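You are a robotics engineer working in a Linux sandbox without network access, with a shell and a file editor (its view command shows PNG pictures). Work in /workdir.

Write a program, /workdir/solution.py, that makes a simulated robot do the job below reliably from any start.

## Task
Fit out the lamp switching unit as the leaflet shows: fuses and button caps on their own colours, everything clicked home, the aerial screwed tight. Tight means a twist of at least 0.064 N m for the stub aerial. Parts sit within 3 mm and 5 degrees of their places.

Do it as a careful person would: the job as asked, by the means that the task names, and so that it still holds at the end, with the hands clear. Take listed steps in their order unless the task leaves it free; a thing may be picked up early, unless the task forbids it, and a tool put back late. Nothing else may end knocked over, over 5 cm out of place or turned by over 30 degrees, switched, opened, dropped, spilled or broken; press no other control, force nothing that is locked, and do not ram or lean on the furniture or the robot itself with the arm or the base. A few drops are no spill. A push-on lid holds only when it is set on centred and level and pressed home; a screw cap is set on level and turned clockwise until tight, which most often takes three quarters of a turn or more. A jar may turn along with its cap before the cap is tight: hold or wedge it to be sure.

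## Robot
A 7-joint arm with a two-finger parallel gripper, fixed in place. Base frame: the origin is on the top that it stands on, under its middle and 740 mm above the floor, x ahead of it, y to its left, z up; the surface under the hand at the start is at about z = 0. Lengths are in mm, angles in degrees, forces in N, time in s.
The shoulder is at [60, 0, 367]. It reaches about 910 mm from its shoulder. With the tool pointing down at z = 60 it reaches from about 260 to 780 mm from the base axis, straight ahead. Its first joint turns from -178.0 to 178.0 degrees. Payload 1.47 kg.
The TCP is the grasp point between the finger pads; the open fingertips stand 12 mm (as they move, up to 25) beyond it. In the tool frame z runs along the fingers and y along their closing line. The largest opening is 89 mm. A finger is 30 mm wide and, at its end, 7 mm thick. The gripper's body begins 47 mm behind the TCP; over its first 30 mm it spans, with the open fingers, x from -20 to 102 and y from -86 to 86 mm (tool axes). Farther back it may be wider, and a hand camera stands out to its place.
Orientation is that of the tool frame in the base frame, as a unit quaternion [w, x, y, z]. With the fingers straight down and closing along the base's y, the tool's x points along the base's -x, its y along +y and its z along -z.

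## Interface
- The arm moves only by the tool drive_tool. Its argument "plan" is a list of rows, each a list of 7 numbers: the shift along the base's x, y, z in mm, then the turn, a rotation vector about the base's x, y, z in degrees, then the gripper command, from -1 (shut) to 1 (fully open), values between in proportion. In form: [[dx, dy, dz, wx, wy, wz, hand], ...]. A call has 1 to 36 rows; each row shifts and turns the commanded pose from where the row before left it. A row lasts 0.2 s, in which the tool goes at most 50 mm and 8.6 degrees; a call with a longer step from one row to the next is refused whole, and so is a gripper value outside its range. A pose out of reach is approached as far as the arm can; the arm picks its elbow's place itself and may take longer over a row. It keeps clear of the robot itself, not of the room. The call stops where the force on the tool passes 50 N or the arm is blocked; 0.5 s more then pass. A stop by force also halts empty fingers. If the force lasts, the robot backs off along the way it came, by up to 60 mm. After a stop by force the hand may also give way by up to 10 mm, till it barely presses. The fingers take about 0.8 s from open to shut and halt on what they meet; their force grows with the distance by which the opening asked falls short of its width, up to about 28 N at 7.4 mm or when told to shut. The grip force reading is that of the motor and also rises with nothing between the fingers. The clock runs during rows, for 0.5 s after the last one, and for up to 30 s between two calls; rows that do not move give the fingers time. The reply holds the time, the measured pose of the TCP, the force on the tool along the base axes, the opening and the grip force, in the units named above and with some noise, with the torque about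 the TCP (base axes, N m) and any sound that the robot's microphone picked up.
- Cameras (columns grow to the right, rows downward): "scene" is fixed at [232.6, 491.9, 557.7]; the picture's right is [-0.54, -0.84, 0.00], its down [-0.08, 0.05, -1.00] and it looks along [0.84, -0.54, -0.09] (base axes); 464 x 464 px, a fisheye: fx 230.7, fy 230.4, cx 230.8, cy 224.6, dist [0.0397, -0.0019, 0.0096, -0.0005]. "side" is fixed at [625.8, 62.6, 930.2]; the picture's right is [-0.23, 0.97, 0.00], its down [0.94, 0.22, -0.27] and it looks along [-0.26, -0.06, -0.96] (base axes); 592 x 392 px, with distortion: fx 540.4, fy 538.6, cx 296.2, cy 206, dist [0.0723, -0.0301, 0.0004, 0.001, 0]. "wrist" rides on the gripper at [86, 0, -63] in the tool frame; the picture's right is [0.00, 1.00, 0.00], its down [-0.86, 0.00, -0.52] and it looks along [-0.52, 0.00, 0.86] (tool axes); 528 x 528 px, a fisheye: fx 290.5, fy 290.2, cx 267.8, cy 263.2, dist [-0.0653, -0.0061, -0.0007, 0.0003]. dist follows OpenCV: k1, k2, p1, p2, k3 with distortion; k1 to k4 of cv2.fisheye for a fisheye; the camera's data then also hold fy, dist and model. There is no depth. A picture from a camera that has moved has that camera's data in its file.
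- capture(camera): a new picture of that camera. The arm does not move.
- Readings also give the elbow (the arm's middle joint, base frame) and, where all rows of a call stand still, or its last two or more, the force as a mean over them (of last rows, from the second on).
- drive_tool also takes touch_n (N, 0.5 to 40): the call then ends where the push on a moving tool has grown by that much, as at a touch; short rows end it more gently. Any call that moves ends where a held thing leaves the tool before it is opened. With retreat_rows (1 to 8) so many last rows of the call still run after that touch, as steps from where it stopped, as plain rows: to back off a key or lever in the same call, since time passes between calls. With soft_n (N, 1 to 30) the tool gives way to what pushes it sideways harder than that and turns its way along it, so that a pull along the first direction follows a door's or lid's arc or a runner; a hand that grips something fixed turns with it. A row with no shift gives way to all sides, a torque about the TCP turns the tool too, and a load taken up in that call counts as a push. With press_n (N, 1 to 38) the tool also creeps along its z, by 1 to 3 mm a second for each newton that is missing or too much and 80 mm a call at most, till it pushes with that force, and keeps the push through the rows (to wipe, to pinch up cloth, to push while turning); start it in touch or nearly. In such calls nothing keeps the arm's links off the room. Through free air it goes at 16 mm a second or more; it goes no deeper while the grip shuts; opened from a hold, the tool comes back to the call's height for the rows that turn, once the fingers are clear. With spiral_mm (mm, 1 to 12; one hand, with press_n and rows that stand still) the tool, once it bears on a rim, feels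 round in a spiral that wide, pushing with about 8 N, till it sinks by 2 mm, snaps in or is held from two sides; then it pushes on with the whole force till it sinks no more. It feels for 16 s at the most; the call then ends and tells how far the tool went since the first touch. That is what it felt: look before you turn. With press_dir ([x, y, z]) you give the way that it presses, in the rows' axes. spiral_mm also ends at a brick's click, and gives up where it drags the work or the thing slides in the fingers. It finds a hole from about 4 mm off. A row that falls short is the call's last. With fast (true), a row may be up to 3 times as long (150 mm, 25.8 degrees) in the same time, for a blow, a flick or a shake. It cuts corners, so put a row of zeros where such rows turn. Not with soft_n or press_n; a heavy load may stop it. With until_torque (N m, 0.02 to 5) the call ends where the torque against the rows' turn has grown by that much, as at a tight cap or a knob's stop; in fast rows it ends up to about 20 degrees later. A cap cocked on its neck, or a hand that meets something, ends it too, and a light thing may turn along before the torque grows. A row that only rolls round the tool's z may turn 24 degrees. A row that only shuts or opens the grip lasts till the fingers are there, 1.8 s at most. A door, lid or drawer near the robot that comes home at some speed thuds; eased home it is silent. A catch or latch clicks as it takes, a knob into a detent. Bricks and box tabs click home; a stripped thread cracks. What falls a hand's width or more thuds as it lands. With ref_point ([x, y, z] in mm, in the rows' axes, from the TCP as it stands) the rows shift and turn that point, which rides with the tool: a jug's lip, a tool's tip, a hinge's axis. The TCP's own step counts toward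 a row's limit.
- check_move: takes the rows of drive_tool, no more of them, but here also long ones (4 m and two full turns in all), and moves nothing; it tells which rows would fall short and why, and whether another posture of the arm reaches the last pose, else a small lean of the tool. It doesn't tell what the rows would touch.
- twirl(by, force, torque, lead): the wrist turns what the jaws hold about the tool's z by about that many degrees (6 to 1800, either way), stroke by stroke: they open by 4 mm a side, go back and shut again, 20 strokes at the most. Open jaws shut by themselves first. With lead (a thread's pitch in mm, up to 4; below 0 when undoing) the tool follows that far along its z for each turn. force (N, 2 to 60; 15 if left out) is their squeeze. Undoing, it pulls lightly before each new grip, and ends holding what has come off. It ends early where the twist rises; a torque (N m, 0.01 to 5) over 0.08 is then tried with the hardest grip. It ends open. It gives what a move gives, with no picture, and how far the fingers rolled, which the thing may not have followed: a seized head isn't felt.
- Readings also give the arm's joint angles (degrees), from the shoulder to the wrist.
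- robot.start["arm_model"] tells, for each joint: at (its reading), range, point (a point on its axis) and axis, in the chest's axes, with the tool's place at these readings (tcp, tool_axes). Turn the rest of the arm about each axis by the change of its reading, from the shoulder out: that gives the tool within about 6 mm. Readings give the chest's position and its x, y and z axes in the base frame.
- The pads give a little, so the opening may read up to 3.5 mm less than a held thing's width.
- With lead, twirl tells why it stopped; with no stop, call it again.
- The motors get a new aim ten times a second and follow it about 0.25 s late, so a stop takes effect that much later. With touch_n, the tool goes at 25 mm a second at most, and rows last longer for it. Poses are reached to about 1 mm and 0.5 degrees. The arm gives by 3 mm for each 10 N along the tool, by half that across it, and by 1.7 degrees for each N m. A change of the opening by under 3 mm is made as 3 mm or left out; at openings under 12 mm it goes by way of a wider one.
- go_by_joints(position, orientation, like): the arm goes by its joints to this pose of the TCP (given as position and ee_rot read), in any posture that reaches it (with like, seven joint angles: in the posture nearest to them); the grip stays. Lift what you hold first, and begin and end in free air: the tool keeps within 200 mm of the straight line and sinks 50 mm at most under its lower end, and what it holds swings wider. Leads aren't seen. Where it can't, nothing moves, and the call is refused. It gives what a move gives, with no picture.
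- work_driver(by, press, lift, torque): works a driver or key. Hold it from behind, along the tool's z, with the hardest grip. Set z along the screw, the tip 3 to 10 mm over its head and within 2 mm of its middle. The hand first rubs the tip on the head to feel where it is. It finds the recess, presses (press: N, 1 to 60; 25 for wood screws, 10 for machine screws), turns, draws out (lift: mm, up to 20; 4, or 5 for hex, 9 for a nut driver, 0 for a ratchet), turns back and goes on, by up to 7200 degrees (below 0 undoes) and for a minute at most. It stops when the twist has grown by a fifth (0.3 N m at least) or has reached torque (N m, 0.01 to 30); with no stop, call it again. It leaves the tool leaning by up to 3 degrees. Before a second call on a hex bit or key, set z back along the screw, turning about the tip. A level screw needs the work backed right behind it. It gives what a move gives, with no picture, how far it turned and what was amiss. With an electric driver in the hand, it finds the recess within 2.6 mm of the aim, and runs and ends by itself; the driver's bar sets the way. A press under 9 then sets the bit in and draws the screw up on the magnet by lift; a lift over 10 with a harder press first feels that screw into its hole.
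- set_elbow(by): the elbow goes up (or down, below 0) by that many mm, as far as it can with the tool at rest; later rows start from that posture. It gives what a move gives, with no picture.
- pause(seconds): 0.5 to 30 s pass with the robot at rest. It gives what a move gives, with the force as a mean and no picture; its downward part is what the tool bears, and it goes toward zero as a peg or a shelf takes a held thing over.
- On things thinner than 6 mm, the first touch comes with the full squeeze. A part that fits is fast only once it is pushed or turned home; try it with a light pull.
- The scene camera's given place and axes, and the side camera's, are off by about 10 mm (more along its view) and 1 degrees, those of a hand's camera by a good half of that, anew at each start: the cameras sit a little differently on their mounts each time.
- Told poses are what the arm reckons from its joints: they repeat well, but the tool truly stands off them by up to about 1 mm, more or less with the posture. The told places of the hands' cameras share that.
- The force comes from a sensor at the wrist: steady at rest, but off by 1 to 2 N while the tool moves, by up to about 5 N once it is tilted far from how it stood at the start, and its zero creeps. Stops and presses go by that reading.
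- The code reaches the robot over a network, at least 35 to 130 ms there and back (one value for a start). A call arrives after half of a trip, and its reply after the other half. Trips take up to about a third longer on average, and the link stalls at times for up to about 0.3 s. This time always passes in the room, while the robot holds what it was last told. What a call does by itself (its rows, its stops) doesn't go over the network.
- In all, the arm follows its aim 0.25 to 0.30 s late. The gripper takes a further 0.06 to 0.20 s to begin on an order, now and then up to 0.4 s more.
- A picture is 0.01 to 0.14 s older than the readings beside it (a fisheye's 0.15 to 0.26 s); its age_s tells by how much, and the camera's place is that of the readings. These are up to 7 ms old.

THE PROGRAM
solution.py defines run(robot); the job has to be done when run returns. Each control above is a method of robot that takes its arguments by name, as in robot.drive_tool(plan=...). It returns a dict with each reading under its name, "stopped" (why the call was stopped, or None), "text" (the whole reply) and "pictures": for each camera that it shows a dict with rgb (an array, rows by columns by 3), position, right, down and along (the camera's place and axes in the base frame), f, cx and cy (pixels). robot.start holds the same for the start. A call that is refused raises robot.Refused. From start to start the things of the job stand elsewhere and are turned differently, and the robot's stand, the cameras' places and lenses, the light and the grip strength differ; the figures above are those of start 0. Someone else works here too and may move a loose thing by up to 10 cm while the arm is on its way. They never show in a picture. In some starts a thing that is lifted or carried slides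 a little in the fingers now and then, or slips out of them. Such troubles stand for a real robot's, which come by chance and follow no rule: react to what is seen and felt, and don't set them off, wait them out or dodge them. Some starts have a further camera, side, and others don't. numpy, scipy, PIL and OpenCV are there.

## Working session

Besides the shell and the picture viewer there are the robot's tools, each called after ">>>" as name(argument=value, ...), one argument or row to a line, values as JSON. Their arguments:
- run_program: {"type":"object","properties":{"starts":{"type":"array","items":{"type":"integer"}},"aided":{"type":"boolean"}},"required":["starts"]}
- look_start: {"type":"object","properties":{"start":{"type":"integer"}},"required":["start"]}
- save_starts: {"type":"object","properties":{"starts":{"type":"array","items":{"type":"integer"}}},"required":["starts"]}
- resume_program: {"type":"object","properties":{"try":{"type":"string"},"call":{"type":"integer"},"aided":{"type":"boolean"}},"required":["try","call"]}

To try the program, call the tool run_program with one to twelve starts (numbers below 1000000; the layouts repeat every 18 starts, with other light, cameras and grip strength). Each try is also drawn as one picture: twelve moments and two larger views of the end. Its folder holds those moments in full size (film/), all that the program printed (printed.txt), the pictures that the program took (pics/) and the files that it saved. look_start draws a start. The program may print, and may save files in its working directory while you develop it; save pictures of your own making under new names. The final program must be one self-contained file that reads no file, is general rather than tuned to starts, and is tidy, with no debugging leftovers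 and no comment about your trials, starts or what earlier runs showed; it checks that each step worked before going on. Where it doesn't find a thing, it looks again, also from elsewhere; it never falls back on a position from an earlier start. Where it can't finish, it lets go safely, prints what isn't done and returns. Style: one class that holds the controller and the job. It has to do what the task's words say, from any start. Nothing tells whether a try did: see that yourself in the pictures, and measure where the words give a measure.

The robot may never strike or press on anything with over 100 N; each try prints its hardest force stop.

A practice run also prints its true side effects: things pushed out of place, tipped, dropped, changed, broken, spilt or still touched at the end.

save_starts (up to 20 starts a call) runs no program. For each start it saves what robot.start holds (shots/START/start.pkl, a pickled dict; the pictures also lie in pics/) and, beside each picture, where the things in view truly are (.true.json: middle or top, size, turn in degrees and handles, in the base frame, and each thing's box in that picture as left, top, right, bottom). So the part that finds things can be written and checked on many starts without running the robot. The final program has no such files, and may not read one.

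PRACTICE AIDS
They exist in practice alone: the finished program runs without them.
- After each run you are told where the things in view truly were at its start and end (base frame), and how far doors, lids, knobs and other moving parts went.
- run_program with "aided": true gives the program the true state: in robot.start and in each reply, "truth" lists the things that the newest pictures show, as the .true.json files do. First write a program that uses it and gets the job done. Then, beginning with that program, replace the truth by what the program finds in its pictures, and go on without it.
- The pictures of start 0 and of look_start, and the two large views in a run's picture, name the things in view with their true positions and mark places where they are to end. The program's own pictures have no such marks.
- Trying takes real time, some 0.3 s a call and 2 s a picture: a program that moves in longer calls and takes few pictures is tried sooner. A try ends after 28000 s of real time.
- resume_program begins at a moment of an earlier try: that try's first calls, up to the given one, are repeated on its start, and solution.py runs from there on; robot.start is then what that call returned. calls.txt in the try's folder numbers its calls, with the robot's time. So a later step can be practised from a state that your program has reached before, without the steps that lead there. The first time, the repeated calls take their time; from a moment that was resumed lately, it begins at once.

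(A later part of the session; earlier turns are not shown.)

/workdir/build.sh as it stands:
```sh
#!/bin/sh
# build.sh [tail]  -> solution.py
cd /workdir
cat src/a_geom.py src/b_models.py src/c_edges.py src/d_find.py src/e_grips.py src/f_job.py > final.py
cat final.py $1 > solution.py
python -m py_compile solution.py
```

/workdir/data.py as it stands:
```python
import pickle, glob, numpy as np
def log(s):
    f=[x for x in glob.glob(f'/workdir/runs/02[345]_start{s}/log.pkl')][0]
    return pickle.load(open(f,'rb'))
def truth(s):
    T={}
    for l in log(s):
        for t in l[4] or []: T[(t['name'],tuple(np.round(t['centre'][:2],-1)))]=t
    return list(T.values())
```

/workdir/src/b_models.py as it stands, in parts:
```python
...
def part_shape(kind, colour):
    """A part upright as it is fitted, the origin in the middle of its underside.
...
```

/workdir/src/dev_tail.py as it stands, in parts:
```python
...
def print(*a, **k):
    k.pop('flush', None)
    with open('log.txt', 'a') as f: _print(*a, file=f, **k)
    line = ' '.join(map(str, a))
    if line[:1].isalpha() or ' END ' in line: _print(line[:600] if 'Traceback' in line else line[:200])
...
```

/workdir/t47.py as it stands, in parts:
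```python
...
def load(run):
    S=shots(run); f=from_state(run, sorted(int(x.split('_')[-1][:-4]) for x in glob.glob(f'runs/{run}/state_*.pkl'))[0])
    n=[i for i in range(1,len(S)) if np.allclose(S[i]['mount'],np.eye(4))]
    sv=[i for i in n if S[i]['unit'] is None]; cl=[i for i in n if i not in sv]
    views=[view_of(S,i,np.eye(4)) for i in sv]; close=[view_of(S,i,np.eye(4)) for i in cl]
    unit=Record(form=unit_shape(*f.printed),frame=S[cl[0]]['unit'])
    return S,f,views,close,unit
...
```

```bash
cd /workdir && sed -n 741,1050p src/f_job.py; cat src/dev_tail.py
```

```text
        self.move(way.path[0], step=15)

    def drag(self, part, way):
        """Draw a part that the fingers can't get round out into the open, by bearing on its top."""
        above, start, _, end = way.path[-4:]
        self.creep(above)
        self.settle(above)
        if not self.nudge(-7 * Z, step=0.6, touch_n=3) or (self.tool - start)[2, 3] > 2:
            raise RuntimeError('the fingers did not come down on it')
        self.nudge((end - start)[:3, 3], step=2, press_n=4, press_dir=[0, 0, -1])
        part.frame = shifted(part.frame, (self.tool - start)[:3, 3] * [1, 1, 0])
        self.hope_for(middle_of(part), 50, 20)
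        self.nudge((way.path[0] - above)[:3, 3], step=15)

    def spots(self, seat):
        """Roomy places on the bench that are in easy reach and new to a seat's part."""
        def depth(mask):
            return 10 * cv2.distanceTransform(mask.astype(np.uint8), cv2.DIST_L2, 5)

        free = self.bare & (self.off_unit(self.CELLS) > 0) & (self.room(self.CELLS + 5 * Z) > 30)
        for thing in self.loose:
            free &= distance(thing.form, carry(inverse(thing.frame), self.CELLS)) > 5
        room = depth(free)
        merit = (np.minimum(room, 80) + np.minimum(depth(self.bench), 150) / 3
                 + np.minimum(self.room(self.CELLS + 100 * Z), 200) / 5
                 - abs(length(self.CELLS - 60 * X) - 400) / 6
                 - length(self.CELLS - self.unit.frame[:3, 3]) / 12
                 - sum(25 * (length(self.CELLS - spot) < 70) for spot in seat.spots))
        for _ in range(4):
            spot = self.CELLS.reshape(-1, 3)[np.where(room > 25, merit, -np.inf).argmax()]
            room[length(self.CELLS - spot) < 90] = 0
            yield spot

    def ways_down(self, seat):
        """Ways to put down what is held; first those after which it is best fitted."""
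        ways = []
        for spot in self.spots(seat):
            for way in self.feasible(layings(self.held, spot), self.obstacles()):
                onward = self.direct_grips(way.part, seat, 2)
                way.total += onward[0].total if onward else 30
                ways.append(way)
            if any(way.total < 9.5 for way in ways):
                break
        return sorted(ways, key=lambda way: way.total)

    def put_down(self, seat):
        way = self.begin(self.ways_down(seat))
        spot = middle_of(way.part) * [1, 1, 0]
        view = self.photograph()
        explain(view, [Record(form=HANDFUL, frame=self.tool)])
        if min(surround([view], spot, radius) for radius in (8, 20, 32)) < 0.8:
            self.bare &= length(self.CELLS - spot) > 30
            raise RuntimeError('the place to put it down is taken')
        self.creep(way.path[-2])
        self.nudge(-12.5 * Z, step=1, touch_n=4)
        self.nudge(0.3 * max(0, self.force[2] - 1) * Z)
        self.let_go(way)
        way.part.match = way.part.support = 1.0
        seat.spots.append(spot)
        self.loose.append(way.part)

    def let_go(self, way):
        self.held = None
        self.set_hand(way.gaps[1])
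        self.move(way.path[0], step=20)

    # ------------------------------------------------------------ fitting

    def bear_down(self, limit):
        """Push straight down in short steps, up to a load; yields the load after each step.

        The hand gives way where it is guided sideways. Under load the arm also strays sideways by
        itself, and is then brought back to its line.
        """
        line = self.tool[:3, 3].copy()
        for _ in range(40):
            felt = self.force - self.zero
            side, load = felt * [1, 1, 0], felt[2]
            if load > limit:
                return
            give = unit_length(side) * max(0, length(side) - 0.1 * max(load, 5))
            line += unit_length(give) * max(0, (self.tool[:3, 3] - line) @ unit_length(give))
            back = (line - self.tool[:3, 3]) * [1, 1, 0]
            step = np.clip((limit - load) / 3, 0.5, 1.4 if load < 1 else 1)
            self.nudge(0.15 * give + 0.7 * back - step * Z)
            yield (self.force - self.zero)[2]

    def ease_off(self):
        """Give way until the hand bears on nothing."""
        for _ in range(8):
            felt = self.force - self.zero + 0.3 * Z
            if length(felt) < 1:
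                break
            self.nudge(felt * [0.12, 0.12, 0.24])

    def true_hold(self, view, way):
        """Correct the hold, and a way, by where the part shows; tells whether it has kept still.

        A small shift is put down to the one direction that was not felt when it was picked up.
        """
        part, axes = view.load.pop(), view.camera[:3, :3]
        before, sight = part.frame, middle_of(part) - view.camera[:3, 3]
        support = refine([view], part, [self.unit], [0.5, 3, 0.01, 0.01, 0.01, 0.01], (8, 4, 2, 2),
                         axes)
        shift, play = (part.frame - before)[:3, 3] @ axes[:, 1], self.tool[:3, :3] @ self.held.play
        if support < 0.2 or abs(shift) > 2.5:
            return False
        shown = np.cross(play, sight) @ axes[:, 0] / (sight @ axes[:, 2])
        slide = shift * shown / (shown ** 2 + 0.25)
        self.held.hold = shifted(self.held.hold, slide * self.held.play)
        way.path = [shifted(tool, -slide * play) for tool in way.path]
        return True

    def line_up(self, way, seat):
        """Take a view, and true a way to the unit as it shows there and in the way's last view."""
        planned, view = self.unit.frame, self.photograph()
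        way.views = getattr(way, 'views', []) + [view]
        if not self.sees_unit(way.views[-2:], seat.place):
            raise RuntimeError('the unit is not where it was')
        way.path = [self.unit.frame @ inverse(planned) @ tool for tool in way.path]
        return view

    def install(self, seat):
        """Carry the held part to its seat and push it in as far as the grip allows."""
        self.held.chances -= 1
        way = self.begin(self.feasible(seatings(self.held, self.home_of(seat)), self.obstacles()))
        self.line_up(way, seat)
        self.creep(shifted(way.path[2], 8 * Z))
        if not self.true_hold(self.line_up(way, seat), way) and len(seat.spots) < 4:
            self.held.chances = 0
            raise RuntimeError('it has shifted in the fingers')
        try:
            self.insert(seat, way)
        finally:
            if not self.held:
                seat.rise = 0.0  # a part that is lost here may have dropped into its socket
        self.let_go(way)
        self.gauge(seat)
        seat.fast &= seat.rise < 3

    def insert(self, seat, way):
        """Feel for the socket round the place where it was seen, and push the part down it."""
        fit, mouth = FITS[seat.kind], way.path[2]
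        across = mouth[:3, 1]
        for ahead, aside in self.FEELING:
            gate = shifted(mouth, 3 * Z + ahead * np.cross(across, Z) + aside * across)
            self.creep(gate)
            self.settle(gate)
            self.zero = self.force
            if seat.kind == 'radio' and self.nudge(-6 * Z, step=0.6, touch_n=2):
                self.wriggle()
            entered = self.push_in(seat, way)
            self.ease_off()
            if entered:
                seat.rise = max(0.0, fit.mouth - fit.home - (mouth - self.tool)[2, 3])
                self.dress_unit()
                return
            self.nudge((gate - self.tool)[2, 3] * Z, step=2)
        self.held.chances = 0
        raise RuntimeError('it does not go into its socket')

    def wriggle(self):
        """Circle out and back under a light push, so that a part on a rim finds its way in."""
        angles = np.linspace(0, 1260, 36)
        track = 2 * np.sin(np.pi * (angles / angles[-1]) ** 1.6)[:, None] * toward(angles[:, None])
        plan = [step.tolist() + [0, 0, 0, -1] for step in np.diff(track, axis=0)]
        self.heed(self.robot.drive_tool(plan=plan, press_n=4, press_dir=[0, 0, -1]))

    def push_in(self, seat, way):
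        """Push the held part down; tells whether it is in its socket rather than on or beside it.

        A rim stops a part dead. Blades in their contacts drag more and more as they go in.
        """
        fit, bladed = FITS[seat.kind], seat.kind in BLADED
        deepest = fit.mouth - fit.home - way.short + (2 if way.short < 1 else 0.5)
        snaps, before, met, depth = self.snaps, 0.0, 0.0, 0.0
        for load in self.bear_down(fit.push):
            depth = (way.path[2] - self.tool)[2, 3]
            met, before = depth if before < 2.5 else met, load
            seat.fast = self.snaps > snaps and load > 13
            stopped = load > 9 and depth - met < 0.5 and (bladed or depth < 2)
            if self.snaps == snaps and (stopped or bladed and depth > 4.2 and load < 2.5):
                return False
            if seat.fast or depth > deepest:
                break
        return self.snaps > snaps or depth > 2

    def come_down_on(self, seat, height, turns, gap):
        """Bring the upright hand over a part in its socket, its tips to end at a height on it."""
        home = self.home_of(seat)
        ways = downward_ways(carry(home, height * Z), bearing(home[:3, 0]) + np.array(turns), gap,
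                             self.floor + 15 - home[2, 3] - height)
        way = self.begin(self.feasible(ways, [self.unit_without(seat)] + self.obstacles()[1:]))
        self.gauge(seat, self.line_up(way, seat))
        return way if self.is_near(way) else self.begin([way])

    def press(self, seat):
        """Press a part that stands in its socket home with the shut fingertips."""
        fit, snaps = FITS[seat.kind], self.snaps
        turns = (90, 270) if seat.kind == 'fuse' else (0, 90, 180, 270)
        way = self.come_down_on(seat, seat.form.corners[:, 2].max(), turns, 0)
        gate = shifted(way.path[-1], (fit.mouth - fit.home + 2) * Z)
        self.creep(gate)
        self.settle(gate)
        self.zero = self.force
        for _ in self.bear_down(24):
            if (way.path[-1] - self.tool)[2, 3] > 3:
                break
        rise = (self.tool - way.path[-1])[2, 3]
        self.move(way.path[0], step=10)
        self.gauge(seat)
        seat.fast = abs(rise) < (2.8 if self.snaps > snaps else 1.8)
        seat.presses += 1
        if not seat.fast and seat.presses % 2 == 0:
            self.take_back(seat)
            raise RuntimeError('it does not go home')

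    def take_back(self, seat):
        """Count the part in a seat as loose again, so that it is taken out and fitted anew."""
        self.loose.append(Record(kind=seat.kind, colour=seat.colour, form=seat.form, match=1.0,
                                 support=1.0, frame=shifted(self.home_of(seat), seat.rise * Z)))
        seat.rise = None
        self.dress_unit()

    def screw(self, seat):
        """Take the standing aerial from above and turn it until it is tight."""
        way = self.come_down_on(seat, 15.5, range(0, 360, 30), 26)
        self.creep(way.path[-1])
        self.settle(way.path[-1])
        for _ in range(6):
            reply = self.heed(self.robot.twirl(by=1600, force=40, torque=0.085, lead=0.75))
            seat.fast = 'torque' in (reply['stopped'] or '') and reply['fingers rolled'] < 10
            if seat.fast:
                break
        self.opening = self.gap
        self.set_hand(way.gaps[0])
        self.nudge((way.path[0] - self.tool)[2, 3] * Z, step=20)
        self.gauge(seat)

    # ------------------------------------------------------------ the job

    def advance(self, seat):
        """Take the next step toward filling a seat."""
        if self.held:
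            (self.install if self.held.chances else self.put_down)(seat)
        elif seat.rise is None:
            self.fetch(seat)
        else:
            (self.screw if seat.kind == 'aerial' else self.press)(seat)

    def fill(self, seat):
        """Work on a seat until its part is fast in it, or too much has gone wrong."""
        troubled = False
        for step in range(30):
            if seat.fast or self.clock > self.PATIENCE:
                break
            self.bold = step % 10 > 5
            try:
                if troubled:
                    self.take_bearings()
                self.advance(seat)
                troubled = False
            except self.troubles as trouble:
                print(f'{seat.colour} {seat.kind}: {trouble}')
                troubled = True
        self.empty_hand(seat)

    def empty_hand(self, seat):
        """Put down whatever is still held: at a good spot, or else gently where the hand is."""
        with suppress(*self.troubles):
            if self.held:
                self.put_down(seat)
        if self.held:
            self.held, width = None, self.held.width
            self.nudge(-self.tool[2, 3] * Z, step=4, touch_n=4)
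            self.set_hand(width + 10)
            self.hope_for(self.tool[:3, 3], 50, 40)

    def work(self):
        """Do the leaflet's steps in their order, as far as each one can be finished."""
        for _ in range(4):
            try:
                self.study()
                break
            except self.troubles as trouble:
                print(f'Looking again, as {trouble}')
        else:
            print('Not done: nothing is fitted, as the unit could not be made out')
            return
        for kind in FITS:
            step = [seat for seat in self.seats if seat.kind == kind]
            for seat in step * 2:
                self.fill(seat)
            if not all(seat.fast for seat in step):
                break
        self.floor += 70
        self.rise()
        for seat in self.seats:
            if not seat.fast:
                print(f'Not done: the {seat.colour} {seat.kind} is not fitted')


def run(robot):
    Fitter(robot).work()


# ======================= development tail: logging only
import pickle, time, traceback, copy, resource
np.set_printoptions(precision=1, suppress=True, linewidth=200)
RESUME = None
STOP_AFTER = None
ONLY = None
CAP = 2900
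VERBOSE = False
_print = print
def print(*a, **k):
    k.pop('flush', None)
    with open('log.txt', 'a') as f: _print(*a, file=f, **k)
    line = ' '.join(map(str, a))
    if line[:1].isalpha() or ' END ' in line: _print(line[:600] if 'Traceback' in line else line[:200])
class Counted:
    def __init__(s, r): s.r, s.n, s.start, s.Refused, s.truth, s.t = r, 0, r.start, r.Refused, [], 0; s.shots = []; s.hops = []; s.q = np.array(r.start['joint angles'])
    def __getattr__(s, name):
        def call(**k):
            try: o = getattr(s.r, name)(**k)
            except s.r.Refused as e:
                print(f'   #{s.n} REFUSED {name}', str(e)[:150], s.q, np.array(k.get('like', 0)), np.array(k.get('position', 0))); s.hops.append((s.q, k, None)); raise
            s.n += 1
            if name == 'go_by_joints':
                s.hops.append((s.q, k, o['joint angles'])); pickle.dump(s.hops, open('hops.pkl', 'wb'))
            q0, s.q = s.q, np.array(o.get('joint angles', s.q))
            s.t = o.get('time_s', s.t)
            if name == 'capture': s.truth = o.get('truth') or []
            odd = [l for l in o['text'].splitlines() if l.startswith(('heard', 'out of', 'stopped', 'fingers rolled', 'strokes')) and 'as much as was asked' not in l]
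            if odd: print(f'   #{s.n} {name}', ' | '.join(odd)[:260])
            if name == 'go_by_joints' and abs(np.array(o['joint angles']) - k['like']).max() > 30: print(f'   #{s.n} POSTURE', q0, np.array(k['like']), s.q)
            return o
        return call
def six(F): return np.r_[F[:3, 3], Rotation.from_matrix(F[:3, :3]).as_rotvec(degrees=True)]
def ang(T): return f'{T[:3,3].round()} h{bearing(np.cross(T[:3,1],-Z)):.0f} t{np.degrees(np.arctan2(T[2,0],-T[2,2])):.0f}'
def brief(p): return f'{p.colour[:3]}{p.kind[:3]}{middle_of(p).round(1)} up{p.frame[2,:3]} m{p.match:.2f} s{getattr(p,"support",0):.2f}'
_standing, _refine = standing_height, refine
class Dev(Fitter):
    def say(s, *a): print(f'#{s.robot.n} t{s.robot.t:.0f}/{time.time()-s.t0:.0f}', *a, flush=True)
    def near_truth(s, place, r=25):
        return [(t['name'], t['centre'], t.get('yaw'), t.get('tilt')) for t in s.robot.truth if length(np.array(t['centre']) - place) < r and 'unit' not in t['name']]
    def photograph(s):
        try: return super().photograph()
        finally: s.note()
    def note(s):
        s.shots.append(dict(call=s.robot.n, tool=s.tool, gap=s.gap, truth=s.robot.truth, unit=s.unit and s.unit.frame, held=s.held and (s.held.kind, s.held.colour, s.held.hold),
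                            rises=[x.rise for x in s.seats], mount=s.mount, balance=s.balance, leaflet=s.leaflet and s.leaflet.frame))
        pickle.dump(s.shots, open('shots.pkl', 'wb'))
    def survey(s):
        views = super().survey()
        s.say('survey', len(views), 'unit', six(s.unit.frame)[[0, 1, 5]], 'leaflet', six(s.leaflet.frame)[[0, 1, 5]])
        return views
    def study(s):
        if RESUME: return
        super().study()
        s.say('study', s.printed, 'mount', six(s.mount).round(2).tolist(), 'unit', six(s.unit.frame), 'leaflet', six(s.leaflet.frame)[[0, 1, 5]])
        print('     ', ' | '.join(brief(p) for p in s.loose))
    def fill(s, seat):
        if ONLY is None or any(seat is s.seats[i] for i in ONLY): super().fill(seat)
    def advance(s, seat):
        st = {k: v for k, v in s.__dict__.items() if k not in ('robot', 'shots', 'troubles')}
        st['loose'] = [Record(**{k: v for k, v in p.__dict__.items() if k != 'views'}) for p in s.loose]
        if time.time() - s.t0 > CAP: raise SystemExit
        if s.save: pickle.dump(st, open(f'state_{s.robot.n}.pkl', 'wb'))
        try: super().advance(seat)
        except ValueError: print(traceback.format_exc()); raise
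        if STOP_AFTER and STOP_AFTER(s, seat): raise SystemExit
    def search(s, turn):
        super().search(turn); s.say('search', f'pic{len(s.shots)}', ang(s.tool))
    def take_stock(s, views, wanted=None, expected=()):
        f = super().take_stock(views, wanted, expected)
        if len(views) == 1: print(f'      pic{len(s.shots)} stock:', ' | '.join(brief(p) for p in f))
        return f
    def find(s, seat):
        p = super().find(seat); s.say('FOUND', brief(p), 'propped' * bool(s.props_of(p)), s.near_truth(middle_of(p))); return p
    def pick(s, part, way):
        s.say(f'pick pic{len(s.shots)}', brief(part), 'direct' if way.held.chances else 'CARRY', f'tot{way.total:.1f}', ang(way.path[-1]), f'gap{way.gaps[0]:.0f} q', s.joints.round())
        planned = way.held.hold
        s.trace = []; s.aim = way.path[-1]
        try: super().pick(part, way)
        finally:
            if not s.held or VERBOSE: print('      trace', ' '.join(s.trace))
            s.trace = None
        print('      gap', s.gap, 'hold-planned', six(s.held.hold @ inverse(planned))[3:], s.held.hold[:3, 3] - planned[:3, 3])
    def drag(s, part, way):
        s.say(f'DRAG pic{len(s.shots)}', brief(part), way.path[-1][:3, 2], (way.path[-1] - way.path[-3])[:3, 3], f'tot{way.total:.1f} q', s.joints.round())
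        s.trace = []; s.aim = way.path[-3]
        try: super().drag(part, way)
        finally: print('      trace', ' '.join(s.trace)); s.trace = None
    trace = None
    def nudge(s, *a, **k):
        try: return super().nudge(*a, **k)
        finally:
            if s.trace is not None and length((s.tool - s.aim)[:3, 3]) < 9: s.trace.append(f'{(s.tool - s.aim)[:3, 3]}g{s.gap:.1f}F{s.force.round()}'.replace('  ', ' ').replace('[ ', '['))
    def put_down(s, seat):
        super().put_down(seat); s.say('put down', brief(s.loose[-1]))
    def sees_unit(s, view, about=BOARD * Z):
        a = s.unit.frame; ok = super().sees_unit(view, about)
        print(f'      pic{len(s.shots)} unit', ok, f'sup{s.last_support[0]:.2f} agree{agreement(view[-1:], s.unit):.2f}', carry(inverse(a) @ s.unit.frame, about) - about, f'{six(inverse(a) @ s.unit.frame)[5]:.2f}')
        return ok
    def follow_unit(s):
        r = super().follow_unit(); s.say('follow unit', r, six(s.unit.frame)[[0, 1, 5]]); return r
    def true_hold(s, view, way):
        part = view.load[0]; a = part.frame; m0 = middle_of(s.in_hand()[0]); r = super().true_hold(view, way)
        tr = s.near_truth(middle_of(part), 14); m1 = middle_of(s.in_hand()[0])
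        print(f'      inhand sup{s.last_support[0]:.2f} shift', (part.frame - a)[:3, 3] @ view.camera[:3, :2], r, 'mid', m0, 'moved', m1 - m0, tr)
        return r
    def bear_down(s, limit):
        tr = []; z0 = s.tool[:3, 3]
        try:
            for load in super().bear_down(limit):
                tr.append(f'{z0[2]-s.tool[2,3]:.1f}:{load:.1f}'); yield load
        finally:
            ax = s.unit.frame[:3, :3]; print('      push', ' '.join(tr), 'side', ((s.tool[:3, 3] - z0) @ ax)[:2], 'F', ((s.force - s.zero) @ ax)[:2])
    def insert(s, seat, way):
        s.say('insert', seat.colour, seat.kind, ang(way.path[2]), 'lean', (inverse(s.unit.frame) @ way.path[2])[:2, 2], 'short', way.short, 'q', s.joints.round())
        super().insert(seat, way)
        print('      in: tool-mouth', ((s.tool - way.path[2])[:3, 3] @ s.unit.frame[:3, :3]), 'unit z', round(s.unit.frame[2, 3], 1), 'fast', seat.fast)
    def press(s, seat):
        s.say('PRESS', seat.colour, seat.kind); super().press(seat)
    def gauge(s, seat, view=None):
        try: super().gauge(seat, view)
        finally: s.say(f'gauge pic{len(s.shots)}', seat.colour, seat.kind, 'rise', seat.rise and round(seat.rise, 1), 'fast', seat.fast, s.scores, s.near_truth(s.home_of(seat)[:3, 3] + 15 * Z, 22))
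def refine(*a, **k):
    r = _refine(*a, **k); Dev.last_support[0] = r; return r
_showing = showing
def showing(view, part, others):
    r = _showing(view, part, others); Dev.scores.append(f'{Dev.last_support[0]:.2f}*{r:.2f}'); return r
def standing_height(*a):
    Dev.scores.clear(); return _standing(*a)
Dev.last_support, Dev.scores = [0], []
def run(robot):
    r = Counted(robot)
    if RESUME:
        f = Dev.__new__(Dev); f.__dict__.update(pickle.load(open(RESUME, 'rb'))); f.robot = r; r.n = int(RESUME.split('_')[-1][:-4]); f.heed(robot.start)
        f.troubles = RuntimeError, ValueError, robot.Refused
    else: f = Dev(r)
    f.t0, f.shots, f.save = time.time(), [], True
    if RESUME:
        f.save = False
    try: f.work()
    except SystemExit: pass
    except Exception: print(traceback.format_exc())
    f.say('END', [(x.kind[0], x.rise and round(x.rise, 1)) for x in f.seats], 'MB', resource.getrusage(resource.RUSAGE_SELF).ru_maxrss // 1000, 'cpu', round(time.process_time()))
```

```bash
cd /workdir && cat t49.py t44.py lib.py lg.sh; ls tmp/*.pkl; ls runs | tail -15
```

```text
from lib import *
# colour recognition over saved starts
def start_view(n):
    s=pickle.load(open(f'shots/{n}/start.pkl','rb')); w,x,y,z=s['ee_rot']
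    tool=pose(Rotation.from_quat([x,y,z,w]).as_matrix(),s['position'])
    v=make_view(s['pictures']['wrist'],tool,s['finger_gap'],np.eye(4))
    G=float(os.environ.get('G',0))
    if G: v.raw=(v.raw*(G/np.median(v.raw[100:350,120:400,2]))).clip(0,255).astype(np.uint8)
    bal=colour_balance([v.raw]); read_colours(v,bal); forget(v,[])
    return v,bal,json.load(open(f'shots/{n}/pics/000_wrist.true.json'))['things']
if __name__=='__main__':
  out=[]
  for n in sorted(int(x) for x in os.listdir('shots')):
    v,bal,T=start_view(n); row=[]
    bench=np.median(v.raw[v.floor>.5],0)
    for t in T:
        p=true_part(t) if 'unit' not in t['name'] and 'leaflet' not in t['name'] else None
        if p is None: continue
        c=middle_of(p); d=length(c-v.camera[:3,3]); px=project(v,c)
        if d>470 or not pixels_of(v,c+np.array([[20,0,0],[-20,0,0],[0,20,0],[0,-20,0]]))[1].all() or length(px-v.centre)>235: continue
        sc=lambda F: likeness([v],p.form,F,2)[0]
        best=max((climb(sc,shifted(p.frame,np.array([a,b,0.])),(p.form.corners.min(0)+p.form.corners.max(0))/2,[3,3,0,0,0,1],4) for a in (-7,0,7) for b in (-7,0,7)),key=itemgetter(0))
        p.frame=best[1]; m=agreement([v],p)
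        px=project(v,carry(p.frame,heart_of(p.form,p.colour)))
        b=blobs(v,p.colour,20,1800); seeded=len(b) and length(b-px).min()<12
        out.append((n,p.colour+' '+p.kind,m,bool(seeded),d,px,bench,bal))
  pickle.dump(out,open(sys.argv[1],'wb'))
  for k in sorted({o[1] for o in out}):
    m=np.array([o[2] for o in out if o[1]==k]); s=np.array([o[3] for o in out if o[1]==k])
    print(f'{k:14s} n{len(m)} seeded {s.mean():.2f} m pct',np.percentile(m,[2,10,25,50,90]),'bad',[(o[0],round(float(o[2]),2)) for o in out if o[1]==k and (o[2]<.17 or not o[3])][:12])
from t37 import *
import time
f=from_state(sys.argv[1],int(sys.argv[2])); seat=f.seats[int(sys.argv[3])]
part=max([p for p in f.loose if (p.kind,p.colour)==(seat.kind,seat.colour)],key=lambda p:p.match); print(middle_of(part))
t=time.time(); sl=f.slides(part); print([s.round()[:2].tolist() for s in sl],time.time()-t)
for w in itertools.islice(f.grips(part,seat),7):
    print('drag' if not w.held else 'grip',ang(w.path[-3]),w.path[-1][:3,2],(w.path[-1]-w.path[-3])[:3,3],round(w.total,1),w.posture.round(),round(time.time()-t,1))
import glob,sys
from data import *
from tools import sheet
import os
for f in os.environ.get('PARTS','a_geom b_models c_edges d_find e_grips f_job').split(): exec(compile(open(f'/workdir/src/{f}.py').read(),f,'exec'))
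np.set_printoptions(precision=2,suppress=True,linewidth=170)
def six(F): return np.r_[F[:3,3],Rotation.from_matrix(F[:3,:3]).as_rotvec(degrees=True)]
def dots(view,lines,k=3,box=None):
    im=cv2.resize(view.rgb.clip(0,255).astype(np.uint8),None,fx=k,fy=k,interpolation=cv2.INTER_CUBIC)
    for l in lines:
        if l is None: continue
        for p in l.pixels: cv2.circle(im,tuple(np.round(((p+.5)*k-.5)*8).astype(int)),7,(0,255,255),-1,cv2.LINE_AA,3)
    if box: x,y,w,h=[int(v*k) for v in box]; im=im[max(0,y):y+h,max(0,x):x+w]
    return im
def true_part(t):
    n=t['name'].split(); R=spin(Z,t.get('yaw',0))
    if n[-1]=='fuse': kind,col,R='fuse',n[0],R@spin(X,t['tilt'])
    elif n[-1]=='cap': kind,col='cap',n[0]; R=R@spin(X,t['tilt'])
    elif n[0]=='relay': kind,col,R='relay','blue',R@spin(X,t['tilt'])
    elif n[0]=='radio': kind,col='radio','red'; R=R@spin(X,t['tilt'])
    elif n[-1]=='aerial': kind,col,R='aerial','brass',R@spin(Z,90)@spin(X,t['tilt'])
    else: return None
    form=part_shape(kind,col); mid=(form.corners.min(0)+form.corners.max(0))/2
    F=pose(R,t['centre']-R@mid)
    if t['centre'][2]<12 and not(kind=='fuse' and t['centre'][2]>4): F[2,3]-=carry(F,form.corners)[:,2].min()
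    return Record(kind=kind,colour=col,form=form,frame=F,name=t['name'])
import json
from PIL import Image
def shots(run):
    "views of a logged run; index = pic number (1-based)"
    S=pickle.load(open(f'/workdir/runs/{run}/shots.pkl','rb')); files=sorted(glob.glob(f'/workdir/runs/{run}/pics/*_wrist.png'),key=lambda f:int(os.path.basename(f).split('_')[0]))
    files=files[len(files)-len(S):]
    for s,f in zip(S,files): s['file']=f
    return [None]+S
def view_of(S,i,mount=None):
    s=S[i]; last=S[-1]; pic=json.load(open(s['file'][:-3]+'json')); pic['rgb']=np.array(Image.open(s['file']).convert('RGB'))
    v=make_view(pic,s['tool'],s['gap'],last['mount'] if mount is None else mount); read_colours(v,last['balance']); forget(v,[Record(form=LEAFLET,frame=last['leaflet'])]); return v
def crop(v,place,half,k,lines=()):
    c=project(v,place); return dots(v,lines,k,(c[0]-half,c[1]-half,2*half,2*half))
def from_state(run, n):
    start=int(run.split('start')[1]); st=pickle.load(open(f'/workdir/shots/{start}/start.pkl','rb')) if os.path.exists(f'/workdir/shots/{start}/start.pkl') else None
    f=Fitter.__new__(Fitter); f.__dict__.update(dict(bold=False)); f.__dict__.update(pickle.load(open(f'/workdir/runs/{run}/state_{n}.pkl','rb'))); return f
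#!/bin/sh
# lg.sh run from to [width]
grep -v -e REFUSED -e "^ *trace" -e "heard: snap$" -e 'unit True' runs/$1/log.txt | sed -e 's/; the commanded pose is now the measured one//' -e 's/  */ /g' -e 's/\[ /[/g' | cut -c1-${4:-200} | sed -n "$2,$3p"
tmp/c1.pkl
tmp/c2.pkl
tmp/cal.pkl
tmp/cal2.pkl
tmp/cal3.pkl
tmp/col0.pkl
tmp/cols.pkl
tmp/hoprows.pkl
tmp/lay0.pkl
tmp/lay1.pkl
tmp/lay10.pkl
tmp/lay11.pkl
tmp/lay12.pkl
tmp/lay13.pkl
tmp/lay14.pkl
tmp/lay15.pkl
tmp/lay16.pkl
tmp/lay17.pkl
tmp/lay2.pkl
tmp/lay3.pkl
tmp/lay4.pkl
tmp/lay5.pkl
tmp/lay6.pkl
tmp/lay7.pkl
tmp/lay8.pkl
tmp/lay9.pkl
tmp/m1.pkl
tmp/m2.pkl
tmp/routes.pkl
040_start136
040_start137
040_start138
040_start140
040_start141
046_start126
046_start129
046_start2003
046_start2024
046_start2030
046_start2040
046_start2043
046_start2059
046_start2090
046_start2092
```

```bash
cd /workdir && cat t52.py; diff <(cat src_046/[a-f]_*.py) <(cat src/[a-f]_*.py)
```

```text
from lib import *
run='046_start126'; S=shots(run)
for n,at,st in ((84,(417,-86,14),697),(86,(417,-86,14),697),(88,(417,-86,14),697),(82,(417,-86,14),697),(177,(438,-211,11),1056),(178,(438,-211,11),1056),(217,(510,-150,11),1235),(218,(510,-150,11),1235)):
    f=from_state(run,st); at=np.array(at,float); v=view_of(S,n); explain(v,[f.unit])
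    b=blobs(v,'red',1,1800); pl=on_plane(v,b,7) if len(b) else np.zeros((0,3)); near=length(pl-at)<40
    b2=blobs(v,'red',20,1800)
    print(n,'blobs',pl[near].round(),'big',[p.round() for p in (on_plane(v,b2,7) if len(b2) else []) if length(p-at)<40])
    for px,p in zip(b[near],pl[near]):
        G=lay([v],px,'radio','red',[0] if f.off_unit(p)>0 else [BOARD,16],(5,5,0,0,0,7))
        print('    surround %.2f'%surround([v],p,42),[(g.frame[2,:3].round(1).tolist(),round(g.votes),round(float(agreement([v],g)),2)) for g in G])
    c=np.round(project(v,at)).astype(int)
    if 0:
        for dy in range(-14,15,2): 
            p=v.rgb[c[1]+dy,c[0]]; print('      ',dy,p.round(),np.array(chroma_of(p)), {m:round(float(v.suits[i][c[1]+dy,c[0]]),2) for i,m in enumerate(LOOKS) if v.suits[i][c[1]+dy,c[0]]>.2 and m in('black','red','metal','table')},round(float(v.ground[c[1]+dy,c[0]]),2))
10c10
< from operator import itemgetter
---
> from operator import attrgetter, itemgetter
222a223,224
> SIGHTS = np.array([spin(Z, 137.5 * count) @ [np.sqrt(1 - z * z), 0, z]
>                    for count, z in enumerate(np.linspace(-0.995, 0.995, 200))])
227c229,232
<     """A part upright as it is fitted, the origin in the middle of its underside."""
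---
>     """A part upright as it is fitted, the origin in the middle of its underside.
> 
>     For each of the evenly spread SIGHTS it tells which samples the part doesn't hide itself.
>     """
245c250,254
<     return shape(solids, dict(relay=3, radio=2.5, rack=4).get(kind, 1.8))
---
>     form = shape(solids, dict(relay=3, radio=2.5, rack=4).get(kind, 1.8))
>     starts, ranges = form.points + 0.1 * form.outward, np.geomspace(0.7, 25, 9)[:, None, None]
>     form.unhidden = np.array([distance(form, starts + ranges * sight).min(0) > 0
>                               for sight in SIGHTS])
>     return form
617a627,636
> def apparent(view, form, frames, keep):
>     """Some surface samples of a shape at each frame, and how many pixels each one covers."""
>     points, axes = carry(frames, form.points[keep]), frames[:, :3, :3]
>     sights = (view.camera[:3, 3] - points) @ axes
>     sizes = (form.outward[keep] * sights).sum(-1).clip(0) / length(sights) ** 3 * form.areas[keep]
>     if hasattr(form, 'unhidden'):
>         sizes *= form.unhidden[(sights.mean(1) @ SIGHTS.T).argmax(1)][:, keep]
>     return points, sizes * view.focal.prod()
> 
> 
621,622d639
<     points, materials = carry(frames, form.points[keep]), form.materials[form.owner[keep]]
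<     outward = form.outward[keep] @ frames[:, :3, :3].swapaxes(1, 2)
625,627c642
<         sights = view.camera[:3, 3] - points
<         sizes = ((outward * sights).sum(-1).clip(0) / length(sights) ** 3
<                  * form.areas[keep] * thinning * view.focal.prod())
---
>         points, sizes = apparent(view, form, frames, keep)
629,632c644,648
<         odds = view.suits[(materials,) + where] - np.maximum(view.ground[where], 0.25)
<         votes += (sizes * shown * odds).sum(1)
<         count += (sizes * shown).sum(1)
<         whole += sizes.sum(1)
---
>         odds = (view.suits[(form.materials[form.owner[keep]],) + where]
>                 - np.maximum(view.ground[where], 0.25))
>         votes += thinning * (sizes * shown * odds).sum(1)
>         count += thinning * (sizes * shown).sum(1)
>         whole += thinning * sizes.sum(1)
689,697c705,721
< def resting(form, axes, support=0.0):
<     """The frame of a shape that lies turned so on a level support, its origin over zero."""
<     return pose(axes, Z * (support - (form.corners @ axes[2]).min()))
< 
< 
< def heart_of(form, colour):
<     """The middle of those surfaces of a shape that have a colour."""
<     own = form.materials[form.owner] == MATERIALS.index(colour)
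<     return np.average(form.points[own], 0, form.areas[own])
---
> def resting(form, axes):
>     """The frame of a shape that lies turned so on the bench top, its origin over zero."""
>     return pose(axes, -Z * (form.corners @ axes[2]).min())
> 
> 
> def hearts_of(view, form, colour, frames):
>     """For a shape at each frame, the middle of what a view shows of its colour."""
>     own = np.flatnonzero(form.materials[form.owner] == MATERIALS.index(colour))
>     points, sizes = apparent(view, form, frames, own)
>     return np.average(points, 1, np.repeat(sizes[..., None] + 1e-6, 3, 2))
> 
> 
> def adjust(part, views, spread, rounds):
>     """A reading of a part in some views, moved about till their pixels suit it best."""
>     votes, frame = climb(lambda frames: likeness(views, part.form, frames, 2)[0], part.frame,
>                          part.form.points.mean(0), spread, rounds)
>     return Record(**dict(vars(part), frame=frame, views=views, votes=votes))
705,707d728
<     def score(frames):
<         return likeness(views, form, frames, 2)[0]
< 
709,721c730,741
<         frames = yaws @ resting(form, axes, support)
<         hearts = carry(frames, heart[None])[:, 0]
<         frames[:, :3, 3] += on_plane(views[0], pixel, hearts[0, 2]) - hearts
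<         rounds = 5 if max(spread) > 8 else 3
<         return climb(score, frames[score(frames).argmax()], heart, spread, rounds)
< 
<     form = part_shape(kind, colour)
<     heart, yaws = heart_of(form, colour), pose_stack(spin(Z * np.arange(0, 360, 15)[:, None]))
<     found = []
<     for axes in RESTS[kind]:
<         votes, frame = max((best_on(axes, support) for support in supports), key=itemgetter(0))
<         found.append(Record(kind=kind, colour=colour, form=form, frame=frame, views=views,
<                             votes=votes - 0.08 * abs(votes) * bool(found)))
---
>         frames = pose(place=on_plane(views[0], pixel, support)) @ yaws @ resting(form, axes)
>         hearts = hearts_of(views[0], form, colour, frames)
>         frames[:, :3, 3] += on_plane(views[0], pixel, hearts[:, 2:]) - hearts
>         first = frames[likeness(views, form, frames, 2)[0].argmax()]
>         return adjust(Record(kind=kind, colour=colour, form=form, frame=first), views, spread,
>                       3 if spread[0] < 3 and max(spread) < 8 else 5)
> 
>     form, yaws = part_shape(kind, colour), pose_stack(spin(Z * np.arange(0, 360, 15)[:, None]))
>     found = [max((best_on(axes, support) for support in supports), key=attrgetter('votes'))
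>              for axes in RESTS[kind]]
>     for part in found[1:]:
>         part.votes -= 0.08 * abs(part.votes)
731c751
< def find_parts(views, kinds, supports, wanted=lambda place: True):
---
> def find_parts(views, kinds, supports, wanted, expected):
733c753
<     guesses = []
---
>     guesses = [adjust(part, views, (2.5, 2.5, 0, 0, 0, 5), 3) for part in expected]
735c755,756
<         sizes, radius, slide = ((500, 6000), 90, 12) if kind == 'rack' else ((20, 1800), 42, 2.5)
---
>         sizes, radius = ((500, 6000), 90) if kind == 'rack' else ((20, 1800), 42)
>         slide = dict(rack=12, radio=5).get(kind, 2.5)
1041c1062
<             unsteady = 3 * abs(up[0]) if held.kind == 'fuse' else -2 * up[2]
---
>             unsteady = dict(fuse=3 * abs(up[0]), radio=4 - 6 * up[2]).get(held.kind, -2 * up[2])
1598c1619
<     def take_stock(self, views, wanted=None):
---
>     def take_stock(self, views, wanted=None, expected=()):
1606c1627
<                            wanted or (lambda place: self.off_unit(place) > 0))
---
>                            wanted or (lambda place: self.off_unit(place) > 0), expected)
1699c1720
<             self.off_unit(at) > 0 or length(at - place) < 30))
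---
>             self.off_unit(at) > 0 or length(at - place) < 30), [guess])
1718c1739
<         pixel = project(views[0], carry(part.frame, heart_of(part.form, part.colour)))
---
>         pixel = project(views[0], hearts_of(views[0], part.form, part.colour, part.frame[None])[0])
1720c1741
<                   else ((0,), (3, 3, 0, 0, 0, 7)))
---
>                   else ((0,), (2.5, 2.5, 0, 0, 0, 7)))
1807c1828
<             if error > 2.2:
---
>             if error > 2.2 + max(0, length(tool[:3, 3]) - 500) / 200:  # the arm sags far out
```

```bash
cd /workdir && sed -i 's/px=project(v,carry(p.frame,heart_of(p.form,p.colour)))/px=project(v,hearts_of(v,p.form,p.colour,p.frame[None])[0])/' t49.py && cat >> lib.py <<'EOF'
_from_state=from_state
def from_state(run,n):
    f=_from_state(run,n)
    for p in f.loose+f.seats+([f.held] if f.held else []): p.form=part_shape(p.kind,p.colour)
    return f
EOF
(time python t49.py tmp/c3.pkl) 2>&1 | cut -c1-260 & (time python t44.py 046_start126 1210 9) 2>&1 | tail -14; wait
python - <<'EOF'
import pickle,numpy as np
for n in ('c1','c2','c3'):
    out=pickle.load(open(f'/workdir/tmp/{n}.pkl','rb')); print(n,len(out),{k:(round(float(np.percentile([o[2] for o in out if o[1]==k],10)),2),round(float(np.median([o[2] for o in out if o[1]==k])),2)) for k in sorted({o[1] for o in out})})
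EOF
```

```text
[ 437.62 -210.35   11.33]
[] 0.022601604461669922
grip [ 420. -199.   37.] h-32 t48 [ 0.63 -0.39 -0.67] [  2.82  -1.73 -10.09] 3.0 [-53.  49.  25. 163.   9. -79. -19.] 2.0
grip [ 418. -198.   37.] h-32 t48 [ 0.63 -0.39 -0.67] [  2.82  -1.73 -10.09] 3.2 [-53.  50.  25. 164.   9. -79. -19.] 2.0
grip [ 420. -199.   40.] h-32 t48 [ 0.63 -0.39 -0.67] [ 2.68 -1.65 -9.8 ] 3.3 [-53.  49.  25. 163.   9. -78. -19.] 2.0

real	0m3.829s
user	0m3.486s
sys	0m0.357s
blue cap       n56 seeded 1.00 m pct [0.58 0.62 0.69 0.72 0.74] bad []
blue relay     n140 seeded 1.00 m pct [0.27 0.34 0.38 0.44 0.51] bad [(2069, 0.06)]
brass aerial   n29 seeded 1.00 m pct [0.35 0.39 0.43 0.47 0.53] bad []
orange cap     n61 seeded 1.00 m pct [0.32 0.49 0.55 0.61 0.68] bad []
purple fuse    n24 seeded 1.00 m pct [0.24 0.27 0.29 0.33 0.49] bad []
red fuse       n25 seeded 1.00 m pct [0.32 0.34 0.36 0.42 0.54] bad []
red radio      n24 seeded 1.00 m pct [0.23 0.3  0.32 0.38 0.49] bad []
white cap      n45 seeded 1.00 m pct [0.67 0.69 0.71 0.73 0.74] bad []
yellow fuse    n34 seeded 1.00 m pct [0.33 0.43 0.45 0.54 0.61] bad []

real	1m7.978s
user	1m19.567s
sys	0m0.547s
c1 438 {'blue cap': (0.61, 0.72), 'blue relay': (0.35, 0.47), 'brass aerial': (0.44, 0.51), 'orange cap': (0.42, 0.6), 'purple fuse': (0.28, 0.35), 'red fuse': (0.38, 0.42), 'red radio': (0.24, 0.34), 'white cap': (0.68, 0.72), 'yellow fuse': (0.41, 0.53)}
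c2 438 {'blue cap': (0.62, 0.72), 'blue relay': (0.34, 0.44), 'brass aerial': (0.39, 0.47), 'orange cap': (0.49, 0.61), 'purple fuse': (0.26, 0.33), 'red fuse': (0.35, 0.4), 'red radio': (0.22, 0.32), 'white cap': (0.69, 0.73), 'yellow fuse': (0.42, 0.52)}
c3 438 {'blue cap': (0.62, 0.72), 'blue relay': (0.34, 0.44), 'brass aerial': (0.39, 0.47), 'orange cap': (0.49, 0.61), 'purple fuse': (0.27, 0.33), 'red fuse': (0.34, 0.42), 'red radio': (0.3, 0.38), 'white cap': (0.69, 0.73), 'yellow fuse': (0.43, 0.54)}
```

```bash
cd /workdir && ./build.sh src/dev_tail.py
```

```text
(no output)
```

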